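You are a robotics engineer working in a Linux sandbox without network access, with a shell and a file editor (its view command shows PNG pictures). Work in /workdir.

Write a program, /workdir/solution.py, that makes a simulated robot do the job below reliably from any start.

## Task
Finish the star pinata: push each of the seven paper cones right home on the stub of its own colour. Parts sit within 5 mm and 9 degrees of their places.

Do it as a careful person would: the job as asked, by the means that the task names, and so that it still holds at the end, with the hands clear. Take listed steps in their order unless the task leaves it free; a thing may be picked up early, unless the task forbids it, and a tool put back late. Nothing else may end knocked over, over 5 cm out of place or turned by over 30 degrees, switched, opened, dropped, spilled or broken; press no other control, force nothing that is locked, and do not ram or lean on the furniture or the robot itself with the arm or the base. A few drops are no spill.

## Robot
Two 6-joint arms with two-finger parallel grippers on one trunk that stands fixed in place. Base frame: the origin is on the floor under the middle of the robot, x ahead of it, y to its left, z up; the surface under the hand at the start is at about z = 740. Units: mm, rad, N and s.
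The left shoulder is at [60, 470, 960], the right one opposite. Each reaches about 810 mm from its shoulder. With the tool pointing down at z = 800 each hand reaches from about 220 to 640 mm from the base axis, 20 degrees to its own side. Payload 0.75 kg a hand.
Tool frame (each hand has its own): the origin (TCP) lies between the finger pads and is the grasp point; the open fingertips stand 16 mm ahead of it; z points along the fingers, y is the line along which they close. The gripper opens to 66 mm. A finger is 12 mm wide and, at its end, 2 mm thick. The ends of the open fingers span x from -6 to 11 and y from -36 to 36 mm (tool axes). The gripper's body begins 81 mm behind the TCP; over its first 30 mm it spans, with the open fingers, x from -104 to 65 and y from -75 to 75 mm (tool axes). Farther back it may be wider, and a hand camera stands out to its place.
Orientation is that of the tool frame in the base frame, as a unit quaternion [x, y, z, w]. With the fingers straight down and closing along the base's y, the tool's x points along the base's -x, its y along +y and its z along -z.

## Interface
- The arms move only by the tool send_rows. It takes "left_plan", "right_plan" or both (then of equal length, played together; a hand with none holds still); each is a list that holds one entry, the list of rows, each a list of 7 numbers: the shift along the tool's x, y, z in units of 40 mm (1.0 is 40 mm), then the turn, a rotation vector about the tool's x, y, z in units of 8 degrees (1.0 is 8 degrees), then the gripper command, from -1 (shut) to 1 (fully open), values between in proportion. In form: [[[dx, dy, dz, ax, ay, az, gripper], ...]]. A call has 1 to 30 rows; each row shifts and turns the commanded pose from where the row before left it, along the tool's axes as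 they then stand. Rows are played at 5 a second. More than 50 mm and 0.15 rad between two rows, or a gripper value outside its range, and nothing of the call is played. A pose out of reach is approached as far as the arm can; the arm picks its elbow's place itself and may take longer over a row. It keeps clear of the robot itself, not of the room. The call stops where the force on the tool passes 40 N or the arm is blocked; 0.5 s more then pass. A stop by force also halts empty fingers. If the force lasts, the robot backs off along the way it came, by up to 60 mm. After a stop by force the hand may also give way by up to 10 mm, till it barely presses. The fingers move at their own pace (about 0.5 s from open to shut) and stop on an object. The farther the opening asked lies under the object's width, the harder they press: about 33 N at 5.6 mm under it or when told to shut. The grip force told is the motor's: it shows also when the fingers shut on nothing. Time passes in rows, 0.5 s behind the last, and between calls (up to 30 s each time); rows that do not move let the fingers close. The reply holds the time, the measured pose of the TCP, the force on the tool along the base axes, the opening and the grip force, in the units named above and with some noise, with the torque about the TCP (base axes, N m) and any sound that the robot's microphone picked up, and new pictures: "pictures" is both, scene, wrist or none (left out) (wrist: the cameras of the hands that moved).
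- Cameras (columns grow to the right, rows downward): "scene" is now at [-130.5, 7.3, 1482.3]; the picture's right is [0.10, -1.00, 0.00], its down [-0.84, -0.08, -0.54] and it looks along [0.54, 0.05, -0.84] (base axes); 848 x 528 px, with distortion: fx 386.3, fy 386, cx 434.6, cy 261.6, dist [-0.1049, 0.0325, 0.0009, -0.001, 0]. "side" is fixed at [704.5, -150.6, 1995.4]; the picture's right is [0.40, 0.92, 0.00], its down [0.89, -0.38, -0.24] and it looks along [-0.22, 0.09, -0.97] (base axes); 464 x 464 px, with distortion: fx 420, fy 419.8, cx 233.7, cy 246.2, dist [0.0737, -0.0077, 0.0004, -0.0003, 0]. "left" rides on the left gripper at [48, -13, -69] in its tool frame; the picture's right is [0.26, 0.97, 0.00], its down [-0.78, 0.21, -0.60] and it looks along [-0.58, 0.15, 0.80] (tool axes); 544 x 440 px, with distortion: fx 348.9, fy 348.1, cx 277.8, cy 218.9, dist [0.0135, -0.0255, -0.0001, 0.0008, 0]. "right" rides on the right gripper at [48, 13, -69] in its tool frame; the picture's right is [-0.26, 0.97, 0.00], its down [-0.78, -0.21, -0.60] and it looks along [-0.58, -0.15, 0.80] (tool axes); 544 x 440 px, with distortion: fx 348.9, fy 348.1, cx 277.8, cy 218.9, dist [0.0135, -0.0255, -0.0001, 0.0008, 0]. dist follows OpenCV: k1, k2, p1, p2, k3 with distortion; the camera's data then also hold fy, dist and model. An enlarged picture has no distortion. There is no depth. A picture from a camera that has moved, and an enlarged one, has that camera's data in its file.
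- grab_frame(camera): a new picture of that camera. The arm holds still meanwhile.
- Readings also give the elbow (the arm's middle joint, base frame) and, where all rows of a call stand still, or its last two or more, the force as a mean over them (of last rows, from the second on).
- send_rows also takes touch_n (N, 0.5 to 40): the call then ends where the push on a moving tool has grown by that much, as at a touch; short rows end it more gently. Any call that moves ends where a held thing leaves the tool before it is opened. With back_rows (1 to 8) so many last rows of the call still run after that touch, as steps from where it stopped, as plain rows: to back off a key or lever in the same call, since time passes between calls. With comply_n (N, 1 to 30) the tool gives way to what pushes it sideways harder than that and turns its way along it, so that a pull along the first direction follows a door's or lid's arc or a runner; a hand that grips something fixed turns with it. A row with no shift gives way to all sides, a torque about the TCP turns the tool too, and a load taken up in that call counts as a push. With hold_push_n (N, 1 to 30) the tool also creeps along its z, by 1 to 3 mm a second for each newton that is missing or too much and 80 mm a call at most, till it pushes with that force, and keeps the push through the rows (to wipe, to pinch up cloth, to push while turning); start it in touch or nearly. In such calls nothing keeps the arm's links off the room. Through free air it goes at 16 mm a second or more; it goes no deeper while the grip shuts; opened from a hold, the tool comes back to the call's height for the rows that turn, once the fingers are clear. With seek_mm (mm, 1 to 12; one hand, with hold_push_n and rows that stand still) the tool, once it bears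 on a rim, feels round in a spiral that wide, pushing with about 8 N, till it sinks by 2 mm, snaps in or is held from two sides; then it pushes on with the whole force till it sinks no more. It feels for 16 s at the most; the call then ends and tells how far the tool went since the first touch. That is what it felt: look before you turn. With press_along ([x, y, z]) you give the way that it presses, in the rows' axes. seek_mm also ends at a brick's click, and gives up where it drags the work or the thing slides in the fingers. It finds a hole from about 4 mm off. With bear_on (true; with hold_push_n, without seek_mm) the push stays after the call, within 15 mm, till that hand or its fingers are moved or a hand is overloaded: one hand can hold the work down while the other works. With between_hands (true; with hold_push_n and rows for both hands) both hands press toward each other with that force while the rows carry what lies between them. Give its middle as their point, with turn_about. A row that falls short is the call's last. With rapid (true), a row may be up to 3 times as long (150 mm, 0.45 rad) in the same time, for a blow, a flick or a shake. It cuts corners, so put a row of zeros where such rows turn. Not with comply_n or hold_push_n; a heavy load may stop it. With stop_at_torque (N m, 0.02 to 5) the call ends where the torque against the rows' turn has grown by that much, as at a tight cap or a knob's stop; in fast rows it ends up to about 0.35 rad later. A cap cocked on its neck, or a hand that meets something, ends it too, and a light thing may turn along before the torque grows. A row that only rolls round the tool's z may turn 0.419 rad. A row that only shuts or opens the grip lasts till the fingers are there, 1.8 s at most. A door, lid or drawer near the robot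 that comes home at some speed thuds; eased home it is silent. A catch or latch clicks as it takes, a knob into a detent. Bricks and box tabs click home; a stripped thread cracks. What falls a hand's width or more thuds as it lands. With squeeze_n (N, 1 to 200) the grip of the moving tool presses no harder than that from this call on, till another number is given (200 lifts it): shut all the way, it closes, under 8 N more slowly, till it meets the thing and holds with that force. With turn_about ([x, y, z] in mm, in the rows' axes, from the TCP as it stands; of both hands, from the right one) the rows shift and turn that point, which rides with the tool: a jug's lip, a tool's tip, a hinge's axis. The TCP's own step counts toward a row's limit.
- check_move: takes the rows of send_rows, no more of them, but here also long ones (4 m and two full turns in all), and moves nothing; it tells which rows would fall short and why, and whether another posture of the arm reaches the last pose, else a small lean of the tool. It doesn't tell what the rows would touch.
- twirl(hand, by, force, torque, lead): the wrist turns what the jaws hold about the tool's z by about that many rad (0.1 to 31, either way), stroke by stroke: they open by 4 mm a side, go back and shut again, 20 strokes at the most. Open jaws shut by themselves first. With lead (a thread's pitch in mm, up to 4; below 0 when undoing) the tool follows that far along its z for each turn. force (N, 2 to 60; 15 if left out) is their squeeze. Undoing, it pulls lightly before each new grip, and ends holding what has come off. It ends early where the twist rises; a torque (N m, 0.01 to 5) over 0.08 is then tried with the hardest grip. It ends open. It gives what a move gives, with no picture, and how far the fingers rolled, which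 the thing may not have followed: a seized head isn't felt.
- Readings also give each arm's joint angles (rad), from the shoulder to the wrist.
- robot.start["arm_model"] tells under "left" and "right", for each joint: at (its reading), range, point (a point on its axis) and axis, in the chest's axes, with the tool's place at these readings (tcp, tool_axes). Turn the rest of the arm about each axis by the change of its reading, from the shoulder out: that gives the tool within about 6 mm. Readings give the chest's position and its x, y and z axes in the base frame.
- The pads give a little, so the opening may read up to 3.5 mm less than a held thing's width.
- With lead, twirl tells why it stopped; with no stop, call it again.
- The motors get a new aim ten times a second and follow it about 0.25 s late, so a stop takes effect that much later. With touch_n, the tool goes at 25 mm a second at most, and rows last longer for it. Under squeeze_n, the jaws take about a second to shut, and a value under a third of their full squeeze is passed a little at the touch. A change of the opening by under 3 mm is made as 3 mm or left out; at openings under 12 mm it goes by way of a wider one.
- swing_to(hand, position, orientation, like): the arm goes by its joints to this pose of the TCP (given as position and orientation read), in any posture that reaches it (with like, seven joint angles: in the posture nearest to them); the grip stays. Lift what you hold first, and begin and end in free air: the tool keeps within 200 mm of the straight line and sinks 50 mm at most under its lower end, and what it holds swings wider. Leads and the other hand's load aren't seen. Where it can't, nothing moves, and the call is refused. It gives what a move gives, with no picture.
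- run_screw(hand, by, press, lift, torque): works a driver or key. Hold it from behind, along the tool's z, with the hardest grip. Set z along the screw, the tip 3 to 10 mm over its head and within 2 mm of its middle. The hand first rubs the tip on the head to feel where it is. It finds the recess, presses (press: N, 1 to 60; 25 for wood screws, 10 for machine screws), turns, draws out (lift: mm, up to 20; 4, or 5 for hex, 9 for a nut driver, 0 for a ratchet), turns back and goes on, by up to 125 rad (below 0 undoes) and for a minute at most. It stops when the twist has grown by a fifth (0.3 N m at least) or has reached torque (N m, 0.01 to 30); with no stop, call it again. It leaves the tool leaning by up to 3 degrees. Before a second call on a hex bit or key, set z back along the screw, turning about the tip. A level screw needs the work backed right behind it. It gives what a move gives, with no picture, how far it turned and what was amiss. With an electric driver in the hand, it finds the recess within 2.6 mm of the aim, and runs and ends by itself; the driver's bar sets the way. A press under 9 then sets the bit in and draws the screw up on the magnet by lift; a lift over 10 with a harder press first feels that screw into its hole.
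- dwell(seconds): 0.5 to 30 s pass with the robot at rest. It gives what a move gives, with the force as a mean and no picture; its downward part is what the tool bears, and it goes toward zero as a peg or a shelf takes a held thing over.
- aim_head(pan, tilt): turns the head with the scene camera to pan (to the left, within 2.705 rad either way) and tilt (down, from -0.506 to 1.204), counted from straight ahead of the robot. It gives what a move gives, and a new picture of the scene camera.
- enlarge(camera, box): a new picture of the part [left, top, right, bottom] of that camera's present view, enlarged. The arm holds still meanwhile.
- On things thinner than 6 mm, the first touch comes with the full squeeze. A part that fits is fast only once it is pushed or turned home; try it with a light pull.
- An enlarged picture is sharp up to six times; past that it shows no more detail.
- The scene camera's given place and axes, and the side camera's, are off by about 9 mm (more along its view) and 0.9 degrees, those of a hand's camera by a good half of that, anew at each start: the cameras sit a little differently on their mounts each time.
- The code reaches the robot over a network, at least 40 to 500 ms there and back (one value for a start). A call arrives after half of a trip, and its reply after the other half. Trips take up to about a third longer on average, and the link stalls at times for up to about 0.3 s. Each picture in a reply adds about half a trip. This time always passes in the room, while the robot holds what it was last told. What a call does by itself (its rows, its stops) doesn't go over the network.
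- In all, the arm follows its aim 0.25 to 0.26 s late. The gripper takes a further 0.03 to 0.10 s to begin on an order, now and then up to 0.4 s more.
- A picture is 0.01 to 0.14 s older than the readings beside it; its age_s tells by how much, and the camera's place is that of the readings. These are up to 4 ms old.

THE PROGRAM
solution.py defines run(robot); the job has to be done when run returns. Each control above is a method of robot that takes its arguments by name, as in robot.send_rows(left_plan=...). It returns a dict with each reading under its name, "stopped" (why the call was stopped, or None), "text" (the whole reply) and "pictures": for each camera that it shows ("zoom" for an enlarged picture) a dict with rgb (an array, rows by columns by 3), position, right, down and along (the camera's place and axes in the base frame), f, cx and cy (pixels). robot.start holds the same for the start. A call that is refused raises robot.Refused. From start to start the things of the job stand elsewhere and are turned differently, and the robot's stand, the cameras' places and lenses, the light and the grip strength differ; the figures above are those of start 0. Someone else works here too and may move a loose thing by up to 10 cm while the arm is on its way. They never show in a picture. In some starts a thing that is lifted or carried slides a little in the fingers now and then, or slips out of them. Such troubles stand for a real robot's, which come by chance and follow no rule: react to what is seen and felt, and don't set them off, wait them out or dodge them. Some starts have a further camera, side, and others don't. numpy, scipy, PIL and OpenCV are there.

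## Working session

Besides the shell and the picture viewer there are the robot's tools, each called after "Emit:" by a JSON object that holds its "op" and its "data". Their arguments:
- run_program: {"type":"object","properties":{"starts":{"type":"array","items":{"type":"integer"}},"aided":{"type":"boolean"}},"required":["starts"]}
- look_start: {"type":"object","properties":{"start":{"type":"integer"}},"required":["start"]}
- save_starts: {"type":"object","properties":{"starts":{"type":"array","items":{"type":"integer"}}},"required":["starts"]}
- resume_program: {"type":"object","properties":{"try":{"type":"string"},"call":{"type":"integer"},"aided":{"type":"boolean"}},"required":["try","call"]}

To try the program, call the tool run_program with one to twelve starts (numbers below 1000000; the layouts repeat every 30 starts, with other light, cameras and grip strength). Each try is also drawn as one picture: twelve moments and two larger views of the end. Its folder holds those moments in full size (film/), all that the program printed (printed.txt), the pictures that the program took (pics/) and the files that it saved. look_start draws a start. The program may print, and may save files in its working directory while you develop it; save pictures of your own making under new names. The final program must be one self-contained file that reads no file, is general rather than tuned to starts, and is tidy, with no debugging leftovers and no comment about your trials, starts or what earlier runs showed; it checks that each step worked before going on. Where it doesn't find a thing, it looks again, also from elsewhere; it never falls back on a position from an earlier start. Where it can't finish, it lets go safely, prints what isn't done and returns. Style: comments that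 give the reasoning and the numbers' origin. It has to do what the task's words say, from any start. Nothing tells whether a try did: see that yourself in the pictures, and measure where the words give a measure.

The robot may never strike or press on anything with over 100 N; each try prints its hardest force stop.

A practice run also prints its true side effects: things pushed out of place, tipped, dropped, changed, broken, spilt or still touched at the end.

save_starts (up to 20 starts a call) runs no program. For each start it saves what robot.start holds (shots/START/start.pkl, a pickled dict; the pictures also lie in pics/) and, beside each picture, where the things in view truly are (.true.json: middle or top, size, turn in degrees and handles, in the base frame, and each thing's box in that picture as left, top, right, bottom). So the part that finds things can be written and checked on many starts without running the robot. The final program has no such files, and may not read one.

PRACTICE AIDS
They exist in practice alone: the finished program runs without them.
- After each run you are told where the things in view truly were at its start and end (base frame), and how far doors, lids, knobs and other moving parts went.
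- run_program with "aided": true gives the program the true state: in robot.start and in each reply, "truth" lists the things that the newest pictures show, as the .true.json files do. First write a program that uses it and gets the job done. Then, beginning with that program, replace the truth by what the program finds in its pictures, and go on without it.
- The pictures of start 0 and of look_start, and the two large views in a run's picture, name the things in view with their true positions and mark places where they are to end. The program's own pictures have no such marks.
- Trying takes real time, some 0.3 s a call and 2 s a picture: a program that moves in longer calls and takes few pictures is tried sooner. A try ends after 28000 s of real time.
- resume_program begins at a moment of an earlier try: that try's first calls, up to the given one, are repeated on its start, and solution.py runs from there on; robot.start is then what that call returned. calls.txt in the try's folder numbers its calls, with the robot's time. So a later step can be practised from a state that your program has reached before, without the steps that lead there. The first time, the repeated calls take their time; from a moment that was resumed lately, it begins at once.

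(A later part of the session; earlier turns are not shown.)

```bash
cd /workdir && cat -n src/p2_see.py
```

```text
     1	# ------------------------------------------------------------------------------------------------
     2	# Seeing
     3	# ------------------------------------------------------------------------------------------------
     4	def likeness(rgb, colour):
     5	    """How much each pixel looks like a paper, from 0 to 1."""
     6	    hsv = cv2.cvtColor(np.ascontiguousarray(rgb, np.float32) / 255, cv2.COLOR_RGB2HSV)
     7	    hue, saturation, value = np.moveaxis(hsv, -1, 0)
     8	    # The cameras flatten bright tones, red first. So a lit orange has the hue of a shaded yellow.
     9	    hue = np.where(hue < 70, hue / np.interp(value, [0.2, 0.6, 1], [0.78, 0.95, 1.27]), hue)
    10	    return (np.interp(hue, PAPERS[colour][:4], [0, 1, 1, 0], period=360)
    11	            * np.interp(saturation, PAPERS[colour][4:], [0, 1])
    12	            * np.interp(value, [0.06, 0.12], [0, 1]))
    13	
    14	
    15	def given_camera(picture):
    16	    axes = np.stack([picture["right"], picture["down"], picture["along"]], 1)
    17	    return pose(Rotation.from_matrix(axes).as_matrix(), picture["position"])
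    18	
    19	
    20	def on_round(place, radius, angles):
    21	    place, radius, angles = np.broadcast_arrays(place, radius, angles)
    22	    return np.stack([radius * np.cos(angles), radius * np.sin(angles), place], -1)
    23	
    24	
    25	class View:
    26	    """A picture together with the pose that its camera is believed to have."""
    27	
    28	    def __init__(self, picture, camera):
    29	        self.rgb = picture["rgb"].astype(np.float32)
    30	        self.size = np.array(self.rgb.shape[1::-1])
    31	        self.camera = camera
    32	        self.eye = camera[:3, 3]
    33	        self.focal = np.array([picture["f"], picture.get("fy", picture["f"])], float)
    34	        self.middle = np.array([picture["cx"], picture["cy"]], float)
    35	        self.dist = np.asarray(picture.get("dist", np.zeros(5)), float)
    36	        self._papers = {}
    37	
    38	    def within(self, frame):
    39	        """The same view, with all places counted in another frame."""
    40	        view = copy(self)
    41	        view.camera = inv(frame) @ self.camera
    42	        view.eye = view.camera[:3, 3]
    43	        return view
    44	
    45	    def paper(self, colour):
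    46	        if colour not in self._papers:
    47	            self._papers[colour] = likeness(self.rgb, colour)
    48	        return self._papers[colour]
    49	
    50	    def depth(self, points):
    51	        return (points - self.eye) @ self.camera[:3, 2]
    52	
    53	    def scale(self, points):
    54	        """Pixels per mm at these points."""
    55	        return self.focal[0] / np.maximum(self.depth(points), 10)
    56	
    57	    def project(self, points):
    58	        local = (points - self.eye) @ self.camera[:3, :3]
    59	        # The lens formula folds back far outside the picture, hence the clip.
    60	        flat = np.clip(local[..., :2] / np.maximum(local[..., 2:], 10), -1.6, 1.6)
    61	        x, y = flat[..., 0], flat[..., 1]
    62	        k1, k2, p1, p2 = self.dist[:4]
    63	        r2 = x * x + y * y
    64	        gain = 1 + k1 * r2 + k2 * r2 * r2
    65	        bent = np.stack([x * gain + 2 * p1 * x * y + p2 * (r2 + 2 * x * x),
    66	                         y * gain + 2 * p2 * x * y + p1 * (r2 + 2 * y * y)], -1)
    67	        return bent * self.focal + self.middle
    68	
    69	    def on_level(self, pixels, height):
    70	        """Where the rays through these pixels meet a level plane."""
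    71	        flat = (np.asarray(pixels, float).reshape(-1, 1, 2) - self.middle) / self.focal
    72	        flat = cv2.undistortPoints(flat, np.eye(3), self.dist)[:, 0]
    73	        rays = np.c_[flat, np.ones(len(flat))] @ self.camera[:3, :3].T
    74	        return self.eye + rays * ((height - self.eye[2]) / np.minimum(rays[:, 2], -0.02))[:, None]
    75	
    76	    def inside(self, pixels, border=0):
    77	        return ((pixels >= border) & (pixels <= self.size - 1 - border)).all(-1)
    78	
    79	    def lookup(self, image, pixels):
    80	        """An image's values at these pixels, 0 outside of it."""
    81	        at = np.clip(np.round(pixels).astype(int), 0, self.size - 1)
    82	        return image[at[..., 1], at[..., 0]] * self.inside(pixels)
    83	
    84	    def cover(self, solids, margin=0.0):
    85	        """The pixels covered by some convex solids, each grown by a margin (mm)."""
    86	        mask = np.zeros(self.rgb.shape[:2], np.uint8)
    87	        for points in solids:
    88	            if self.depth(points).max() > 10:
    89	                hull = cv2.convexHull(np.round(self.project(points)).astype(np.int32))
    90	                cv2.fillConvexPoly(mask, hull, 1)
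    91	                if margin:
    92	                    cv2.polylines(mask, [hull], True, 1, int(2 * margin * self.scale(points).min()) + 1)
    93	        return mask
    94	
    95	
    96	def round_solid(frame, profile):
    97	    return carry(frame, np.vstack([on_round(s, r, np.arange(20) * np.pi / 10) for s, r in profile]))
    98	
    99	
   100	def cone_solids(*cones):
   101	    return [round_solid(cone, profile) for cone in cones for profile in (CONE_PROFILE, TASSEL_PROFILE)]
   102	
   103	
   104	def ball_solids(ball):
   105	    return [round_solid(ball, BALL_PROFILE)] + [
   106	        round_solid(ball @ stub_frame(colour), profile)
   107	        for colour in ORDER for profile in (STUB_PROFILE, ROSETTE_PROFILE)]
   108	
   109	
   110	def beads_along(profile):
   111	    """A round part as a string of beads: rows of x, y, z and radius."""
   112	    places = np.arange(profile[0][0] + 8, profile[-1][0], 7)
   113	    return np.c_[np.outer(places, UP), np.interp(places, *np.transpose(profile)) + 1]
   114	
   115	
   116	def placed(frame, beads):
   117	    points = carry(frame, beads[:, :3])
   118	    return np.concatenate([points, np.broadcast_to(beads[:, 3:], points.shape[:-1] + (1,))], -1)
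   119	
   120	
   121	def star_screen(seated, spare=None):
   122	    """The ball, its stubs and its cones as beads that may stand in front of something."""
   123	    return np.vstack([[0, 0, 0, BALL_RADIUS]] + [
   124	        placed(stub_frame(c) @ seated[c], beads_along(CONE_PROFILE + TASSEL_PROFILE[1:]))
   125	        if c in seated else placed(stub_frame(c), beads_along(STUB_PROFILE[:2]))
   126	        for c in ORDER if c != spare])
   127	
   128	
   129	def ball_shape(seated, with_cones):
   130	    """A shape is a list of round parts, each as its frame, colour, outline and screen."""
   131	    shape, whole = [], star_screen(seated)
   132	    for colour in ORDER:
   133	        frame, screen = stub_frame(colour), star_screen(seated, colour)
   134	        shape.append((frame, colour, ROSETTE_OUTLINE, whole))
   135	        if colour not in seated:
   136	            shape.append((frame, colour, STUB_OUTLINE, screen))
   137	        elif with_cones:
   138	            shape.append((frame @ seated[colour], colour, POINT_OUTLINE, screen))
   139	    return shape
   140	
   141	
   142	def cone_shape(colour, on_stub=False, screen=np.zeros((0, 4))):
   143	    """A cone's mouth does not show against a stub of the same paper."""
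   144	    outlines = [CONE_OUTLINE] if on_stub else [CONE_OUTLINE, MOUTH_OUTLINE]
   145	    return [(pose(), colour, outline, screen) for outline in outlines]
   146	
   147	
   148	def in_sight(eye, points, screen):
   149	    """Which points an eye sees past the beads of a screen."""
   150	    to_beads = screen[:, :3] - points[:, None]
   151	    ahead = (to_beads * unit(eye - points)[:, None]).sum(2)
   152	    return ((ahead < 0) | ((to_beads ** 2).sum(2) - ahead ** 2 > screen[:, 3] ** 2)).all(1)
   153	
   154	
   155	def outline_points(outline, colour, eye):
   156	    """The outline of a round part as seen from an eye, all in the part's frame.
   157	
   158	    Yields points, their tangents, the ways out of the paper, the paper and its roughness.
   159	    """
   160	    for s0, r0, s1, r1, count, rough in outline.get("sides", ()):
   161	        # A wall's edge lies where the line of sight grazes it.
   162	        graze = (r0 - (r0 - r1) / (s1 - s0) * (eye[2] - s0)) / max(np.hypot(*eye[:2]), 1e-6)
   163	        if abs(graze) < 0.95:
   164	            angles = np.arctan2(eye[1], eye[0]) + np.repeat([-1, 1], count) * np.arccos(graze)
   165	            share = np.tile((np.arange(count) + 0.5) / count, 2)[:, None]
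   166	            low, high = on_round(s0, r0, angles), on_round(s1, r1, angles)
   167	            yield low + share * (high - low), high - low, on_round(0, 1, angles), colour, rough
   168	    angles = np.arange(53) * 2 * np.pi / 53
   169	    tangents = on_round(0, 1, angles + np.pi / 2)
   170	    for s, r, before, after, rough in outline.get("rims", ()):
   171	        # A rim is part of the outline where just one of its two faces is turned to the eye.
   172	        points = on_round(s, r, angles)
   173	        faces = [on_round(np.sin(a * DEG), np.cos(a * DEG), angles) for a in (before, after)]
   174	        seen = (faces[0] * (eye - points)).sum(1) * (faces[1] * (eye - points)).sum(1) < 0
   175	        yield points[seen], tangents[seen], (faces[0] + faces[1])[seen], colour, rough
   176	    gold = "gold on yellow" if colour == "yellow" else "gold"
   177	    for s, r, way in outline.get("marks", ()):
   178	        points = on_round(s, r, angles)
   179	        seen = (on_round(0, 1, angles) * unit(eye - points)).sum(1) > 0.3
   180	        yield points[seen], tangents[seen], np.tile(way * UP, (seen.sum(), 1)), gold, 0.1
   181	
   182	
   183	def find_edges(view, pixels, normals, colour, reach):
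   184	    """How far along each normal a paper ends (px), and whether such an end was found."""
   185	    steps = np.arange(-reach - 12, reach + 7.0)
   186	    lines = pixels[:, None] + normals[:, None] * steps[:, None]
   187	    sideways = normals[:, None, ::-1] * [-1.5, 1.5]
   188	    strips = sum(cv2.remap(view.rgb, (lines + k * sideways).astype(np.float32), None,
   189	                           cv2.INTER_LINEAR, borderMode=cv2.BORDER_REPLICATE) for k in (-1, 0, 1)) / 3
   190	    # The hue tells which edge is meant: paper for five pixels, then none for five.
   191	    total = np.pad(np.cumsum(likeness(strips, colour), 1), ((0, 0), (1, 0)))
   192	    i = np.arange(12, 2 * reach + 13)
   193	    deep, inner, outer = ((total[:, i + k + 5] - total[:, i + k]) / 5 for k in (-11, -5, 1))
   194	    score = np.minimum(inner - outer, 0.4) + 0.2 * (inner - outer)
   195	    # Shade and sheen wash out the hue near an edge, so a sharp step not far from paper counts too.
   196	    tone = np.sqrt(strips)
   197	    step = np.linalg.norm(tone[:, i + 1] + tone[:, i + 2] - tone[:, i - 1] - tone[:, i - 2], axis=2)
   198	    score += np.tanh(step / 4) * np.interp(np.maximum(deep, inner), [0, 0.5], [0.1, 0.7]) * (1 - 0.7 * outer)
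   199	    best = np.argmax(score - 0.12 * np.abs(steps[i]) / reach, 1)
   200	    rows = np.arange(len(best))
   201	    found = score[rows, best] > 0.16
   202	    # The edge itself lies where the colours of both sides mix half and half, whatever the blur.
   203	    offset = steps[i[best]]
   204	    for _ in range(2):
   205	        at = np.clip(np.round(offset - steps[0]).astype(int), 10, len(steps) - 5)
   206	        window = strips[rows[:, None], at[:, None] + np.arange(-4, 5)]
   207	        outer = window[:, -2:].mean(1, keepdims=True)
   208	        contrast = window[:, :2].mean(1, keepdims=True) - outer
   209	        power = (contrast ** 2).sum(2) + 1e-6
   210	        mix = np.clip(((window[:, 2:7] - outer) * contrast).sum(2) / power, -0.1, 1.1)
   211	        offset = steps[at] - 2.5 + mix.sum(1)
   212	    found &= (power[:, 0] > 8 ** 2) & view.inside(pixels + normals * offset[:, None], 4)
   213	    return offset, found
   214	
   215	
   216	def visible_outline(view, shape, body, hidden):
   217	    """The outline of a body where the mask `hidden` leaves it free, paper by paper.
   218	
   219	    Yields the paper, the points, their normals in the picture and their roughness (px).
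   220	    """
   221	    own, groups = view.within(body), {}
   222	    for frame, colour, outline, screen in shape:
   223	        eye = view.within(body @ frame).eye
   224	        for points, tangents, outward, paper, rough in outline_points(outline, colour, eye):
   225	            points = carry(frame, points)
   226	            group = np.c_[points, tangents @ frame[:3, :3].T, outward @ frame[:3, :3].T]
   227	            groups.setdefault((paper, rough), []).append(group[in_sight(own.eye, points, screen)])
   228	    for (paper, rough), group in groups.items():
   229	        group = np.vstack(group)
   230	        pixels = own.project(group[:, :3])
   231	        keep = own.inside(pixels, 5) & (own.depth(group[:, :3]) > 20)
   232	        if hidden is not None:
   233	            keep &= own.lookup(hidden, pixels) == 0
   234	        if keep.any():
   235	            (points, tangents, outward), pixels = np.split(group[keep], 3, 1), pixels[keep]
   236	            normals = unit((own.project(points + 0.01 * tangents) - pixels)[:, ::-1] * [-1, 1] + 1e-12)
   237	            normals[((own.project(points + 0.01 * outward) - pixels) * normals).sum(1) < 0] *= -1
   238	            yield paper, carry(body, points), normals, rough * own.scale(points)
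   239	
   240	
   241	def match_outline(view, shape, body, reach, hidden):
   242	    """Pairs a body's outline with the picture's edges.
   243	
   244	    Gives the points, their normals in the picture, the offsets to the edges, which of these were
   245	    found, and how far off each may fairly be (px).
   246	    """
   247	    out = [np.zeros((0, 8))]
   248	    for paper, points, normals, rough in visible_outline(view, shape, body, hidden):
   249	        offset, found = find_edges(view, view.project(points), normals, paper,
   250	                                   max(reach, int(2 * rough.mean())))
   251	        out.append(np.c_[points, normals, offset, found, np.hypot(0.6, rough)])
   252	    out = np.vstack(out)
   253	    return out[:, :3], out[:, 3:5], out[:, 5], out[:, 6] > 0, out[:, 7]
   254	
   255	
   256	def fit_outline(view, shape, guess, doubt, search, hidden=None, start=None, sheen=False):
   257	    """Moves a body until its outline lies on the picture's edges.
   258	
   259	    `doubt` is how far the guess may be off (x, y, z in mm, three turns in degrees), `search` how
   260	    far to look for edges at first (mm). From near by, a `sheen` can pass for an edge; it always
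   261	    lies inside the true one. Gives the pose and the share of the outline that fits.
   262	    """
   263	    body = guess if start is None else start
   264	    doubt = np.asarray(doubt, float) * [1, 1, 1, DEG, DEG, DEG]
   265	    reach = float(np.clip(search * view.scale(body[:3, 3]), 4, 60))
   266	    reaches = [int(reach)] + [int(r) for r in reach * 0.65 ** np.arange(8) if r > 4] + [4, 3]
   267	    share = 0.0
   268	    for reach in reaches:
   269	        points, normals, offset, found, noise = match_outline(view, shape, body, reach, hidden)
   270	        if found.sum() < 10:
   271	            return body, 0.0
   272	        count = len(found)
   273	        points, normals, offset, noise = points[found], normals[found], offset[found], noise[found]
   274	        moves = np.concatenate([np.broadcast_to(np.eye(3)[:, None], (3,) + points.shape),
   275	                                np.cross(np.eye(3)[:, None], points - body[:3, 3]) / 100])
   276	        slopes = ((view.project(points + 0.01 * moves) - view.project(points)) * normals).sum(2).T
   277	        slopes *= [100, 100, 100, 1e4, 1e4, 1e4]
   278	        step, slack = np.zeros(6), np.hypot(noise, (reach - 3) / 4)
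   279	        for _ in range(6):
   280	            # Cauchy weights; neighbouring samples err alike, so each counts as a quarter.
   281	            miss = offset - slopes @ step
   282	            weights = 0.25 / (slack ** 2 + miss ** 2 * np.where(sheen & (miss < 0), 3, 0.5))
   283	            step = np.linalg.solve((slopes.T * weights) @ slopes + np.diag(doubt ** -2),
   284	                                   (slopes.T * weights) @ offset + twist(body, guess) / doubt ** 2)
   285	        body = twisted(body, step)
   286	        share = (np.abs(offset - slopes @ step) < 2.5 * noise).sum() / max(count, 30)
   287	    return body, float(share)
   288	
   289	
   290	def best_fit(fits):
   291	    return max(fits, key=lambda fit: fit[1])
   292	
   293	
   294	def search_ball(view):
   295	    """The place and turn on the table at which the seven colours fit the picture best."""
   296	    x, y = np.mgrid[200:850:8.0, -650:650:8.0].reshape(2, -1)
   297	    yaws = np.arange(0, 360, 7.5) * DEG
   298	    score = 0
   299	    for colour in ORDER:
   300	        image = cv2.GaussianBlur(view.paper(colour), (0, 0), 6 * view.focal[0] / np.linalg.norm(
   301	            view.eye - view.on_level([view.middle], BALL_Z)[0]).clip(200, 900))
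   302	        stubs = about(2, yaws) @ stub_frame(colour)[:3, 2] * 84
   303	        points = np.c_[x, y, np.full(len(x), BALL_Z)][:, None] + stubs
   304	        score = score + view.lookup(image, view.project(points))
   305	    place, yaw = np.unravel_index(np.argmax(score), score.shape)
   306	    return ball_pose(x[place], y[place], yaws[yaw])
   307	
   308	
   309	def upright(cone):
   310	    return cone[2, 2] > 0.7
   311	
   312	
   313	def resting_cone(place, heading=None):
   314	    """A cone on the table with its mouth at this place: upright, or lying with this heading."""
   315	    if heading is None:
   316	        return pose(place=[*place[:2], TABLE])
   317	    return pose(about(2, heading) @ about(1, 90 * DEG + LYING_DIP), [*place[:2], TABLE + 22.5])
   318	
   319	
   320	def search_cone(view, colour, hidden):
   321	    """Resting cones that explain patches of their colour, as (overlap, pose), the best first."""
   322	    free = 1 - hidden
   323	    scale = view.scale(view.on_level(view.size * [[0.5, 0.25], [0.5, 0.75]], TABLE)).max()
   324	
   325	    def bridged(mask, width):
   326	        return cv2.morphologyEx(mask, cv2.MORPH_CLOSE, np.ones((int(width * scale / 2) * 2 + 3,) * 2))
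   327	
   328	    # Patches belong together across the gold band, and across a point of the star that is in front.
   329	    mask = bridged(free * (view.paper(colour) > 0.65), 10)
   330	    labels = cv2.connectedComponents(mask | bridged(mask, 50) & hidden)[1] * mask
   331	    areas = np.bincount(labels.ravel()) + 1e-6
   332	    middles = np.transpose([np.bincount(labels.ravel(), place.ravel()) / areas
   333	                            for place in np.indices(labels.shape)[::-1]])
   334	    places = view.on_level(middles, TABLE + 30)
   335	    # A cone's silhouette covers 1600 to 3200 square mm; a part of it may be hidden.
   336	    size = areas / view.scale(places) ** 2
   337	    likely = (size > 250) & (size < 7000) & (np.abs(places[:, :2] - [550, 0]) < [400, 800]).all(1)
   338	    found = []
   339	    for label in [k for k in np.argsort(np.abs(np.log(size / 2500))) if k and likely[k]][:4]:
   340	        patch = (labels == label).astype(np.uint8)
   341	        options = []
   342	        for heading in [None, *np.arange(0, 360, 15) * DEG]:
   343	            cone = resting_cone([0, 0], heading)
   344	            middle = (cone @ along(36))[:3, 3]           # of the silhouette, roughly
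   345	            aim = view.on_level([middles[label]], middle[2])[0]
   346	            for _ in range(3):
   347	                cone = shifted(cone, aim - middle)
   348	                model = view.cover(cone_solids(cone)) & free
   349	                x, y, width, height = cv2.boundingRect(model)
   350	                rows, columns = np.nonzero(model[y:y + height, x:x + width])
   351	                if not len(rows):
   352	                    break
   353	                middle = view.on_level([[x + columns.mean(), y + rows.mean()]], middle[2])[0]
   354	            both = cv2.countNonZero(patch & model)
   355	            options.append((both / (areas[label] + len(rows) - both), cone))
   356	        found += [options[0], max(options[1:], key=lambda option: option[0])]
   357	    return sorted((option for option in found if option[0] > 0.3), key=lambda option: -option[0])
   358	
   359	
   360	def find_cone(view, colour, hidden, last=None):
   361	    """The cone of this colour on the table, or None.
   362	
   363	    An upright cone has much the same silhouette as one that lies pointing away; the outline with
   364	    the gold band tells them apart. `last` is the pose in which it was last seen.
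   365	    """
   366	    guesses = [guess for _, guess in search_cone(view, colour, hidden)[:4]]
   367	    fits = [fit_outline(view, cone_shape(colour), guess, [15, 15, 6, 1.5, 1.5, 12], 10, hidden)
   368	            for guess in guesses + ([] if last is None else [last])]
   369	    cone, share = max(fits, key=lambda fit: fit[1] + 0.08 * upright(fit[0]), default=(None, 0))
   370	    if share < 0.45:
   371	        return None
   372	    rest = resting_cone(cone[:3, 3], None if upright(cone) else np.arctan2(cone[1, 2], cone[0, 2]))
   373	    # The line of sight is surer than the distance along it.
   374	    return shifted(rest, view.on_level([view.project(cone[:3, 3])], rest[2, 3])[0] - rest[:3, 3])
   375	
   376	
   377	def find_seated(view, ball, colour, hidden, expected):
   378	    """Whether a cone may be on its stub, and its pose in the stub's frame if that can be told."""
   379	    view = view.within(ball @ stub_frame(colour))
   380	    beyond = np.outer(np.arange(STUB_TIP + 12, SEAT + 98, 4), UP)
   381	    # A cone hangs down a little on a side stub, and by more if it is only part way on.
   382	    pixels = view.project(beyond + np.outer([0, 6, 14], [1, 0, 0])[:, None])
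   383	    may_be = view.lookup(np.maximum(view.paper(colour), hidden), pixels).mean(1).max() > 0.3
   384	    # Seen end on, a bare stub looks much like a cone.
   385	    if not (may_be or expected) or angle_between(unit(view.eye - SEAT * UP), UP) < 22 * DEG:
   386	        return may_be, None
   387	    shape = cone_shape(colour, True, np.array([[0, 0, -SEAT, BALL_RADIUS]]))
   388	    cone, share = best_fit(fit_outline(view, shape, along(SEAT), [1, 1, 12, 4, 4, 1], 7, hidden,
   389	                                       along(SEAT + gap)) for gap in (0, 12, 24))
   390	    return may_be, with_y_toward(cone, [0, 1, 0]) if share > (0.55 if may_be else 0.7) else None
   391	
   392	
   393	def search_leaflet(view, hidden):
   394	    """The leaflet as a box (pose, half sizes), or None; it is 420 wide, 265 high and leans back."""
   395	    hsv = cv2.cvtColor(view.rgb / 255, cv2.COLOR_RGB2HSV)
   396	    white = ((hsv[..., 1] < 0.25) & (hsv[..., 2] > 0.42)).astype(np.uint8)
   397	    white = cv2.morphologyEx(white * (1 - hidden), cv2.MORPH_CLOSE, np.ones((5, 5)))
   398	    contours, _ = cv2.findContours(white, cv2.RETR_EXTERNAL, cv2.CHAIN_APPROX_SIMPLE)
   399	    for contour in sorted(contours, key=cv2.contourArea, reverse=True)[:4]:
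   400	        corners = view.on_level(cv2.approxPolyDP(cv2.convexHull(contour), 3, True), TABLE)
   401	        edges = [(a, b) for a, b in zip(corners, np.roll(corners, 1, 0))
   402	                 if 250 < abs(a[1] - b[1]) < 520 and abs(a[0] - b[0]) < 200]
   403	        if not edges:
   404	            continue
   405	        a, b = min(edges, key=lambda edge: edge[0][0] + edge[1][0])
   406	        middle = (a + b) / 2
   407	        if 400 < middle[0] < 1100 and abs(middle[1]) < 750:
   408	            back = np.arctan((a[0] - b[0]) / (b[1] - a[1]))
   409	            front = pose(about(2, back) @ about(1, 20 * DEG), middle)
   410	            half = np.array([90, max(210, 420 - np.linalg.norm(a - b) / 2), 145])
   411	            return front @ pose(place=[half[0], 0, half[2]]), half
   412	    return None
   413	
   414	
   415	OPEN = 66.0
   416	# The outline of an open finger in the tool's frame (the other one is its mirror image).
   417	FINGER = np.array([[16.4, 46.8, -20.0], [8.8, 32.2, 16.0], [-1.6, 32.5, 14.5], [-8.5, 33.0, -20.0]])
   418	
   419	
   420	def finger_solids(hand, gap):
   421	    roots = FINGER[[0, 3]] + 0.8 * (FINGER[[0, 3]] - FINGER[[1, 2]])
   422	    finger = np.vstack([FINGER, roots]) + [0, (gap - OPEN) / 2, 0]
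   423	    return [carry(hand, finger * [1, side, 1]) for side in (-1, 1)]
   424	
   425	
   426	def search_camera_shift(pictures, mount):
   427	    """How far a hand camera sits from its given place, told by where its dark fingers show."""
   428	    points, tangents = [], []
   429	    for side in (-1, 1):
   430	        corners = FINGER * [1, side, 1]
   431	        for a, b, count in zip(corners, corners[1:], (10, 4, 10)):
   432	            points += [a + (b - a) * (k + 1) / (count + 1) for k in range(count)]
   433	            tangents += [side * (a - b)] * count
   434	    points, tangents = np.array(points), np.array(tangents)
   435	    view = View(pictures[0], mount)
   436	    brightness = np.mean([np.log(p["rgb"].max(2) + 10.0) for p in pictures], 0)
   437	    shift = np.zeros(3)
   438	    # The mount is off by about 3 mm across the view and 6 mm along it: search 4 times as far.
   439	    for span, count, blur in ((13.0, 19, 3.0), (1.5, 11, 1.0)):
   440	        grid = np.linspace(-span, span, count)
   441	        shifts = shift + np.stack(np.meshgrid(grid, grid, 2 * grid), -1).reshape(-1, 3) @ mount[:3, :3].T
   442	        pixels = view.project(points - shifts[:, None])
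   443	        normals = unit(view.project(points + 0.001 * tangents - shifts[:, None]) - pixels)
   444	        normals = normals[..., ::-1] * [1, -1] * (blur + 0.7)
   445	        image = cv2.GaussianBlur(brightness, (0, 0), blur)
   446	        outer, inner = (map_coordinates(image, (pixels + k * normals).T[::-1], order=1, mode="nearest")
   447	                        for k in (1, -1))
   448	        shift = shifts[np.argmax(np.tanh((outer - inner) / 0.6).mean(0))]
   449	    return shift
   450	
   451	
   452	
   453	
```

```bash
cd /workdir && cat -n src/p3_arm.py
```

```text
     1	# ------------------------------------------------------------------------------------------------
     2	# The arms. Lengths and joint ranges are those of the robot's arm model; at zero readings an arm
     3	# points straight up, and its joints turn about z, y, y, z, y, z.
     4	# ------------------------------------------------------------------------------------------------
     5	UPPER_ARM = np.array([59.6, 0.0, 300.0])
     6	FOREARM = 300.0
     7	HAND = 199.7
     8	CRANK = np.arctan2(UPPER_ARM[0], UPPER_ARM[2])
     9	LOWEST = np.array([-3.054, -1.815, 0.035, -3.054, -1.833, -3.054])
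    10	HIGHEST = np.array([3.054, 1.222, 3.107, 3.054, 2.199, 3.054])
    11	FRICTION = np.array([0.12, 0.55, 0.33, 0.15, 0.2, 0.2]) * DEG   # the least that each joint trails by
    12	
    13	# How far the joints' zeros, and an arm's base as the scene camera sees it, may fairly be off.
    14	ERROR_SCALE = np.r_[np.full(6, 2 * DEG), np.full(3, 8.0), np.full(3, 0.7 * DEG)]
    15	SIGHTING_NOISE = np.array([2, 2, 2, 0.7 * DEG, 0.7 * DEG, DEG])
    16	
    17	
    18	def links(joints):
    19	    """The elbow, the wrist and the tool's pose, counted from the shoulder."""
    20	    q = np.moveaxis(joints, -1, 0)
    21	    upper = about(2, q[0]) @ about(1, q[1])
    22	    fore = upper @ about(1, q[2])
    23	    tool = fore @ about(2, q[3]) @ about(1, q[4]) @ about(2, q[5])
    24	    elbow = upper @ UPPER_ARM
    25	    wrist = elbow + fore[..., 2] * FOREARM
    26	    return elbow, wrist, pose(tool, wrist + tool[..., 2] * HAND)
    27	
    28	
    29	def postures(tool):
    30	    """Both sets of joints that reach a pose; out of reach, the elbow comes out straight."""
    31	    x, y, z = np.moveaxis(tool[..., :3, 3] - HAND * tool[..., :3, 2], -1, 0)
    32	    upper = np.linalg.norm(UPPER_ARM)
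    33	    bend = np.arccos(np.clip((x * x + y * y + z * z - upper ** 2 - FOREARM ** 2)
    34	                             / (2 * upper * FOREARM), -1, 1))
    35	    waist = np.arctan2(y, x)
    36	    shoulder = (np.arctan2(np.hypot(x, y), z) - CRANK
    37	                - np.arctan2(FOREARM * np.sin(bend), upper + FOREARM * np.cos(bend)))
    38	    elbow = bend + CRANK
    39	    r = np.swapaxes(about(2, waist) @ about(1, shoulder + elbow), -1, -2) @ tool[..., :3, :3]
    40	    roll, spin = np.arctan2(r[..., 1, 2], r[..., 0, 2]), np.arctan2(r[..., 2, 1], -r[..., 2, 0])
    41	    pitch = np.arccos(np.clip(r[..., 2, 2], -1, 1))
    42	    return np.stack([np.stack([waist, shoulder, elbow, roll, pitch, spin], -1),
    43	                     np.stack([waist, shoulder, elbow, wrap(roll + np.pi), -pitch, wrap(spin + np.pi)], -1)])
    44	
    45	
    46	def nearest(options, joints):
    47	    return options[np.argmin(np.abs(options - joints).sum(-1))]
    48	
    49	
    50	def between(start, end, count):
    51	    """Even steps from one pose to another, without the first and with the last."""
    52	    return twisted(start, np.outer(np.arange(1, count + 1) / count, twist(start, end)))
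    53	
    54	
    55	def past_straight_wrist(corners):
    56	    """The same way, with corners added where the wrist bends over to its other side.
    57	
    58	    Rows are poses, and those of a straight wrist do not tell how the forearm is rolled. So the
    59	    forearm is unrolled first, and within 0.3 rad of straight only the wrist moves.
    60	    """
    61	    way = [corners[0]]
    62	    for start, end in zip(corners, corners[1:]):
    63	        if start[4] * end[4] < 0:
    64	            middle = start + (end - start) * start[4] / (start[4] - end[4])
    65	            spin = np.clip(middle[3] + middle[5], -2.9, 2.9)
    66	            way += [np.r_[middle[:3], 0, 0.3 * np.sign(bent[4]), spin] for bent in (start, end)]
    67	        way.append(end)
    68	    return way
    69	
    70	
    71	def eased_steps(start, end):
    72	    """Rows' worth of joints from one set to another, slower at both ends so that nothing is jolted."""
    73	    if np.allclose(start, end):
    74	        return []
    75	    shares = np.linspace(0, 1, 200)
    76	    tools = links(start + shares[:, None] * (end - start))[2]
    77	    steps = twist(tools[:-1], tools[1:])
    78	    # A row may move by 50 mm and 0.15 rad; 32 and 0.12 leave room for the bias.
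    79	    turns = np.maximum(np.linalg.norm(steps[:, 3:], axis=1), np.abs(end - start).max() / len(steps))
    80	    rows = np.maximum(np.linalg.norm(steps[:, :3], axis=1) / 32, turns / 0.12)
    81	    done = np.cumsum(rows) - rows
    82	    rows /= np.clip((np.minimum(done, rows.sum() - done) + 0.7) / 2.5, 0, 1)
    83	    done = np.r_[0, np.cumsum(rows)]
    84	    marks = np.linspace(0, done[-1], int(done[-1]) + 2)[1:]
    85	    return list(start + np.interp(marks, done, shares)[:, None] * (end - start))
    86	
    87	
    88	class Link:
    89	    """The line to the robot; it keeps the latest reply."""
    90	
    91	    def __init__(self, robot):
    92	        self.robot = robot
    93	        self.reply = robot.start
    94	
    95	    def call(self, control, **arguments):
    96	        try:
    97	            reply = getattr(self.robot, control)(**arguments)
    98	        except self.robot.Refused as refusal:
    99	            raise Trouble(f"{control} was refused: {refusal}") from None
   100	        self.reply = {**self.reply, **reply}
   101	        return reply
   102	
   103	    def picture(self, camera):
   104	        return self.call("grab_frame", camera=camera)["pictures"][camera]
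   105	
   106	
   107	class Arm:
   108	    """One arm. "Joints" are readings; a "hand" is the pose that the tool is believed to have."""
   109	
   110	    def __init__(self, link, name):
   111	        self.link, self.name = link, name
   112	        self.side = 1 if name == "left" else -1
   113	        # The left arm counts its three rolling joints the other way round.
   114	        self.signs = np.where([1, 0, 0, 1, 0, 1], -self.side, 1)
   115	        start = link.robot.start
   116	        place = np.add(start["chest position"], start["arm_model"][name]["point"][1])
   117	        self.shoulder = pose(place=place)
   118	        self.mount = inv(self.reading) @ given_camera(start["pictures"][name])
   119	        self.errors = np.zeros(12)
   120	        self.sightings, self.borne_out = [], 0
   121	        self.rest = nearest(self.postures(pose(about(1, np.pi), [360, 560 * self.side, 1100])), [0, 0, 1.5, 0, 1.5, 0])
   122	        self.dice = np.random.default_rng(0)
   123	        self.whim = 0                    # after a mishap, how much chance has a say in the next way
   124	        self.opening = OPEN
   125	        self.planes = []                 # the y of held cones' axes and mouths, as the camera tells them
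   126	        self.held = None                 # a held cone's pose in the tool's frame
   127	        self.way_out = None              # where to go first, in a straight line, from among things
   128	        self.resume()
   129	
   130	    def resume(self):
   131	        """Goes on from where the arm stands, as after a stop."""
   132	        self.aim, self.aligned = self.reading, False
   133	        self.goal = self.joints
   134	        self.bias = np.zeros(6)
   135	        self.slack = np.zeros(6)
   136	
   137	    def read(self, what):
   138	        return self.link.reply[f"{self.name}_{what}"]
   139	
   140	    @property
   141	    def reading(self):
   142	        return pose(Rotation.from_quat(self.read("orientation")).as_matrix(), self.read("position"))
   143	
   144	    @property
   145	    def joints(self):
   146	        told = np.delete(self.read("joint angles"), 2) * self.signs
   147	        if abs(told[4]) < 0.1:
   148	            return told
   149	        return nearest(postures(inv(self.shoulder) @ self.reading), told)
   150	
   151	    def frames(self, joints, errors=None):
   152	        """The elbow, the wrist and the hand in the room."""
   153	        errors = self.errors if errors is None else errors
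   154	        base = twisted(self.shoulder, errors[6:])
   155	        elbow, wrist, tool = links(joints + errors[:6])
   156	        return elbow @ base[:3, :3].T + base[:3, 3], wrist @ base[:3, :3].T + base[:3, 3], base @ tool
   157	
   158	    @property
   159	    def hand(self):
   160	        return self.frames(self.joints)[2]
   161	
   162	    def postures(self, hands):
   163	        return postures(inv(twisted(self.shoulder, self.errors[6:])) @ hands) - self.errors[:6]
   164	
   165	    def look(self):
   166	        self.play([self.goal], pictures="wrist")
   167	        return View(self.link.reply["pictures"][self.name], self.hand @ self.mount)
   168	
   169	    def learn(self, seen, known):
   170	        """Notes where the ball shows and where it is known to be; gives the first as it now seems."""
   171	        offset = inv(self.hand) @ seen
   172	        self.sightings.append((self.joints, offset, known))
   173	        self.refit()
   174	        return self.hand @ offset
   175	
   176	    def review(self, stayed):
   177	        """Keeps the latest sightings only if a survey has found the ball still in its place."""
   178	        if not stayed and self.borne_out < len(self.sightings):
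   179	            del self.sightings[self.borne_out:]
   180	            self.refit()
   181	        self.borne_out = len(self.sightings)
   182	
   183	    def refit(self):
   184	        """Fits the arm's errors so that the ball shows to its camera where it is known to be."""
   185	        if not self.sightings:
   186	            self.errors = np.zeros(12)
   187	            return
   188	        joints, offsets, places = (np.array(column) for column in zip(*self.sightings))
   189	
   190	        def misses(scaled):
   191	            miss = twist(places, self.frames(joints, scaled * ERROR_SCALE)[2] @ offsets) / SIGHTING_NOISE
   192	            # A sighting that fits badly as a whole loses its weight.
   193	            miss /= (1 + (miss ** 2).sum(1, keepdims=True) / 25) ** 0.25
   194	            return np.r_[miss.ravel(), scaled]
   195	        self.errors = least_squares(misses, self.errors / ERROR_SCALE).x * ERROR_SCALE
   196	
   197	    def take_up(self, step):
   198	        """A joint that turns back stays put until its aim has crossed the friction: lead by that."""
   199	        self.slack = np.clip(self.slack + 3 * step, -FRICTION, FRICTION)
   200	        return self.slack
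   201	
   202	    def play(self, path, **options):
   203	        """Plays a row for each set of joints."""
   204	        aims = [self.aim]
   205	        for joints, step in zip(path, np.diff([self.goal, *path], axis=0)):
   206	            aim = self.shoulder @ links(joints + self.take_up(step) + self.bias)[2]
   207	            # A new bias can make a step longer than a row may be.
   208	            size = np.linalg.norm(twist(aims[-1], aim).reshape(2, 3), axis=1) / [48, 0.145]
   209	            aims += list(between(aims[-1], aim, int(size.max()) + 1))
   210	        steps = inv(aims[:-1]) @ aims[1:]
   211	        rows = np.c_[steps[:, :3, 3] / 40, turn_vector(steps[:, :3, :3]) / (8 * DEG),
   212	                     np.full(len(steps), 2 * self.opening / OPEN - 1)]
   213	        for first in range(0, len(rows), 30):
   214	            self.move("send_rows", **{f"{self.name}_plan": [rows[first:first + 30].tolist()]}, **options)
   215	        self.aim, self.goal = aims[-1], path[-1]
   216	
   217	    def move(self, control, **arguments):
   218	        reply = self.link.call(control, **arguments)
   219	        if reply["stopped"] or "out of reach" in reply["text"]:
   220	            self.resume()
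   221	            raise Trouble(f"the {self.name} arm fell short: {reply['stopped'] or 'out of reach'}")
   222	
   223	    def align(self):
   224	        """Rows are steps from the robot's aim, which it does not tell; naming a pose sets that aim."""
   225	        aim = self.shoulder @ links(self.goal + self.bias)[2]
   226	        self.move("swing_to", hand=self.name, position=aim[:3, 3].tolist(),
   227	                  orientation=Rotation.from_matrix(aim[:3, :3]).as_quat().tolist(),
   228	                  like=np.insert(self.goal * self.signs, 2, 0).tolist())
   229	        self.aim, self.aligned = aim, True
   230	
   231	    def follow(self, corners):
   232	        """Goes through these sets of joints."""
   233	        path = [step for start, end in zip([self.goal, *corners], corners) for step in eased_steps(start, end)]
   234	        self.play(path or [self.goal])
   235	        if np.abs(self.joints - self.goal).max() > 0.3:
   236	            self.resume()
   237	            raise Trouble(f"the {self.name} arm has not come to the posture that was planned")
   238	
   239	    def line(self, hands, stride=10.0):
   240	        """Goes through these poses on straight lines, at `stride` mm a row at most."""
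   241	        path, joints = [], self.goal
   242	        for start, end in zip([self.frames(joints)[2]] + list(hands), hands):
   243	            step = twist(start, end)
   244	            count = int(max(np.linalg.norm(step[:3]), 160 * np.linalg.norm(step[3:])) / stride) + 1
   245	            for hand in between(start, end, count):
   246	                joints = nearest(self.postures(hand), joints)
   247	                path.append(joints)
   248	        self.play(path)
   249	
   250	    def correct(self, wanted):
   251	        """The soft joints come to rest short of where they are wanted; aiming farther makes that up."""
   252	        miss = wanted - self.joints
   253	        self.take_up(miss)
   254	        self.bias = np.clip(self.bias + 0.7 * miss, -5 * DEG, 5 * DEG)
   255	
   256	    def settle(self, hand, within, stride=10.0):
   257	        """Goes straight to a pose and corrects until it is within so many mm."""
   258	        self.line([hand], stride)
   259	        place, spent = self.hand, 0.0
   260	        for _ in range(6):
   261	            miss = distance(self.hand, hand)
   262	            if miss < within:
   263	                break
   264	            # Friction holds a joint for a few mm of its aim. What holds for 25 is in the way.
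   265	            if distance(self.hand, place) > 0.3 * miss:
   266	                place, spent = self.hand, 0.0
   267	            if spent > 25:
   268	                self.resume()
   269	                raise Trouble(f"something is in the {self.name} arm's way")
   270	            spent += 0.7 * miss
   271	            self.correct(self.goal)
   272	            self.line([hand])
   273	
   274	    def worm(self, hand, frame, radius):
   275	        """Goes to a pose near by, circling round the frame's z on the way."""
   276	        count = np.arange(1, 13)
   277	        size = radius * np.minimum(np.minimum(count, 12 - count) / 2, 1)
   278	        circle = on_round(0, size, count * 45 * DEG) @ frame[:3, :3].T
   279	        hands = np.concatenate([between(self.frames(self.goal)[2], hand, 6), [hand] * 6])
   280	        self.line(shifted(hands, circle))
   281	
   282	    def steady(self, hand, frame):
   283	        """Settles on a pose near by with circling, which leaves no joint leaning on its friction."""
   284	        for _ in range(5):
   285	            self.worm(hand, frame, 1.5)
   286	            if distance(self.hand, hand) < 0.9:
   287	                break
   288	            self.correct(self.goal)
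   289	
   290	    def grip(self, opening, **options):
   291	        """Sets the fingers and waits for them; gives the gap that they reach."""
   292	        self.opening = opening
   293	        self.play([self.goal] * 4, **options)
   294	        return self.read("finger_gap")
   295	
   296	
```

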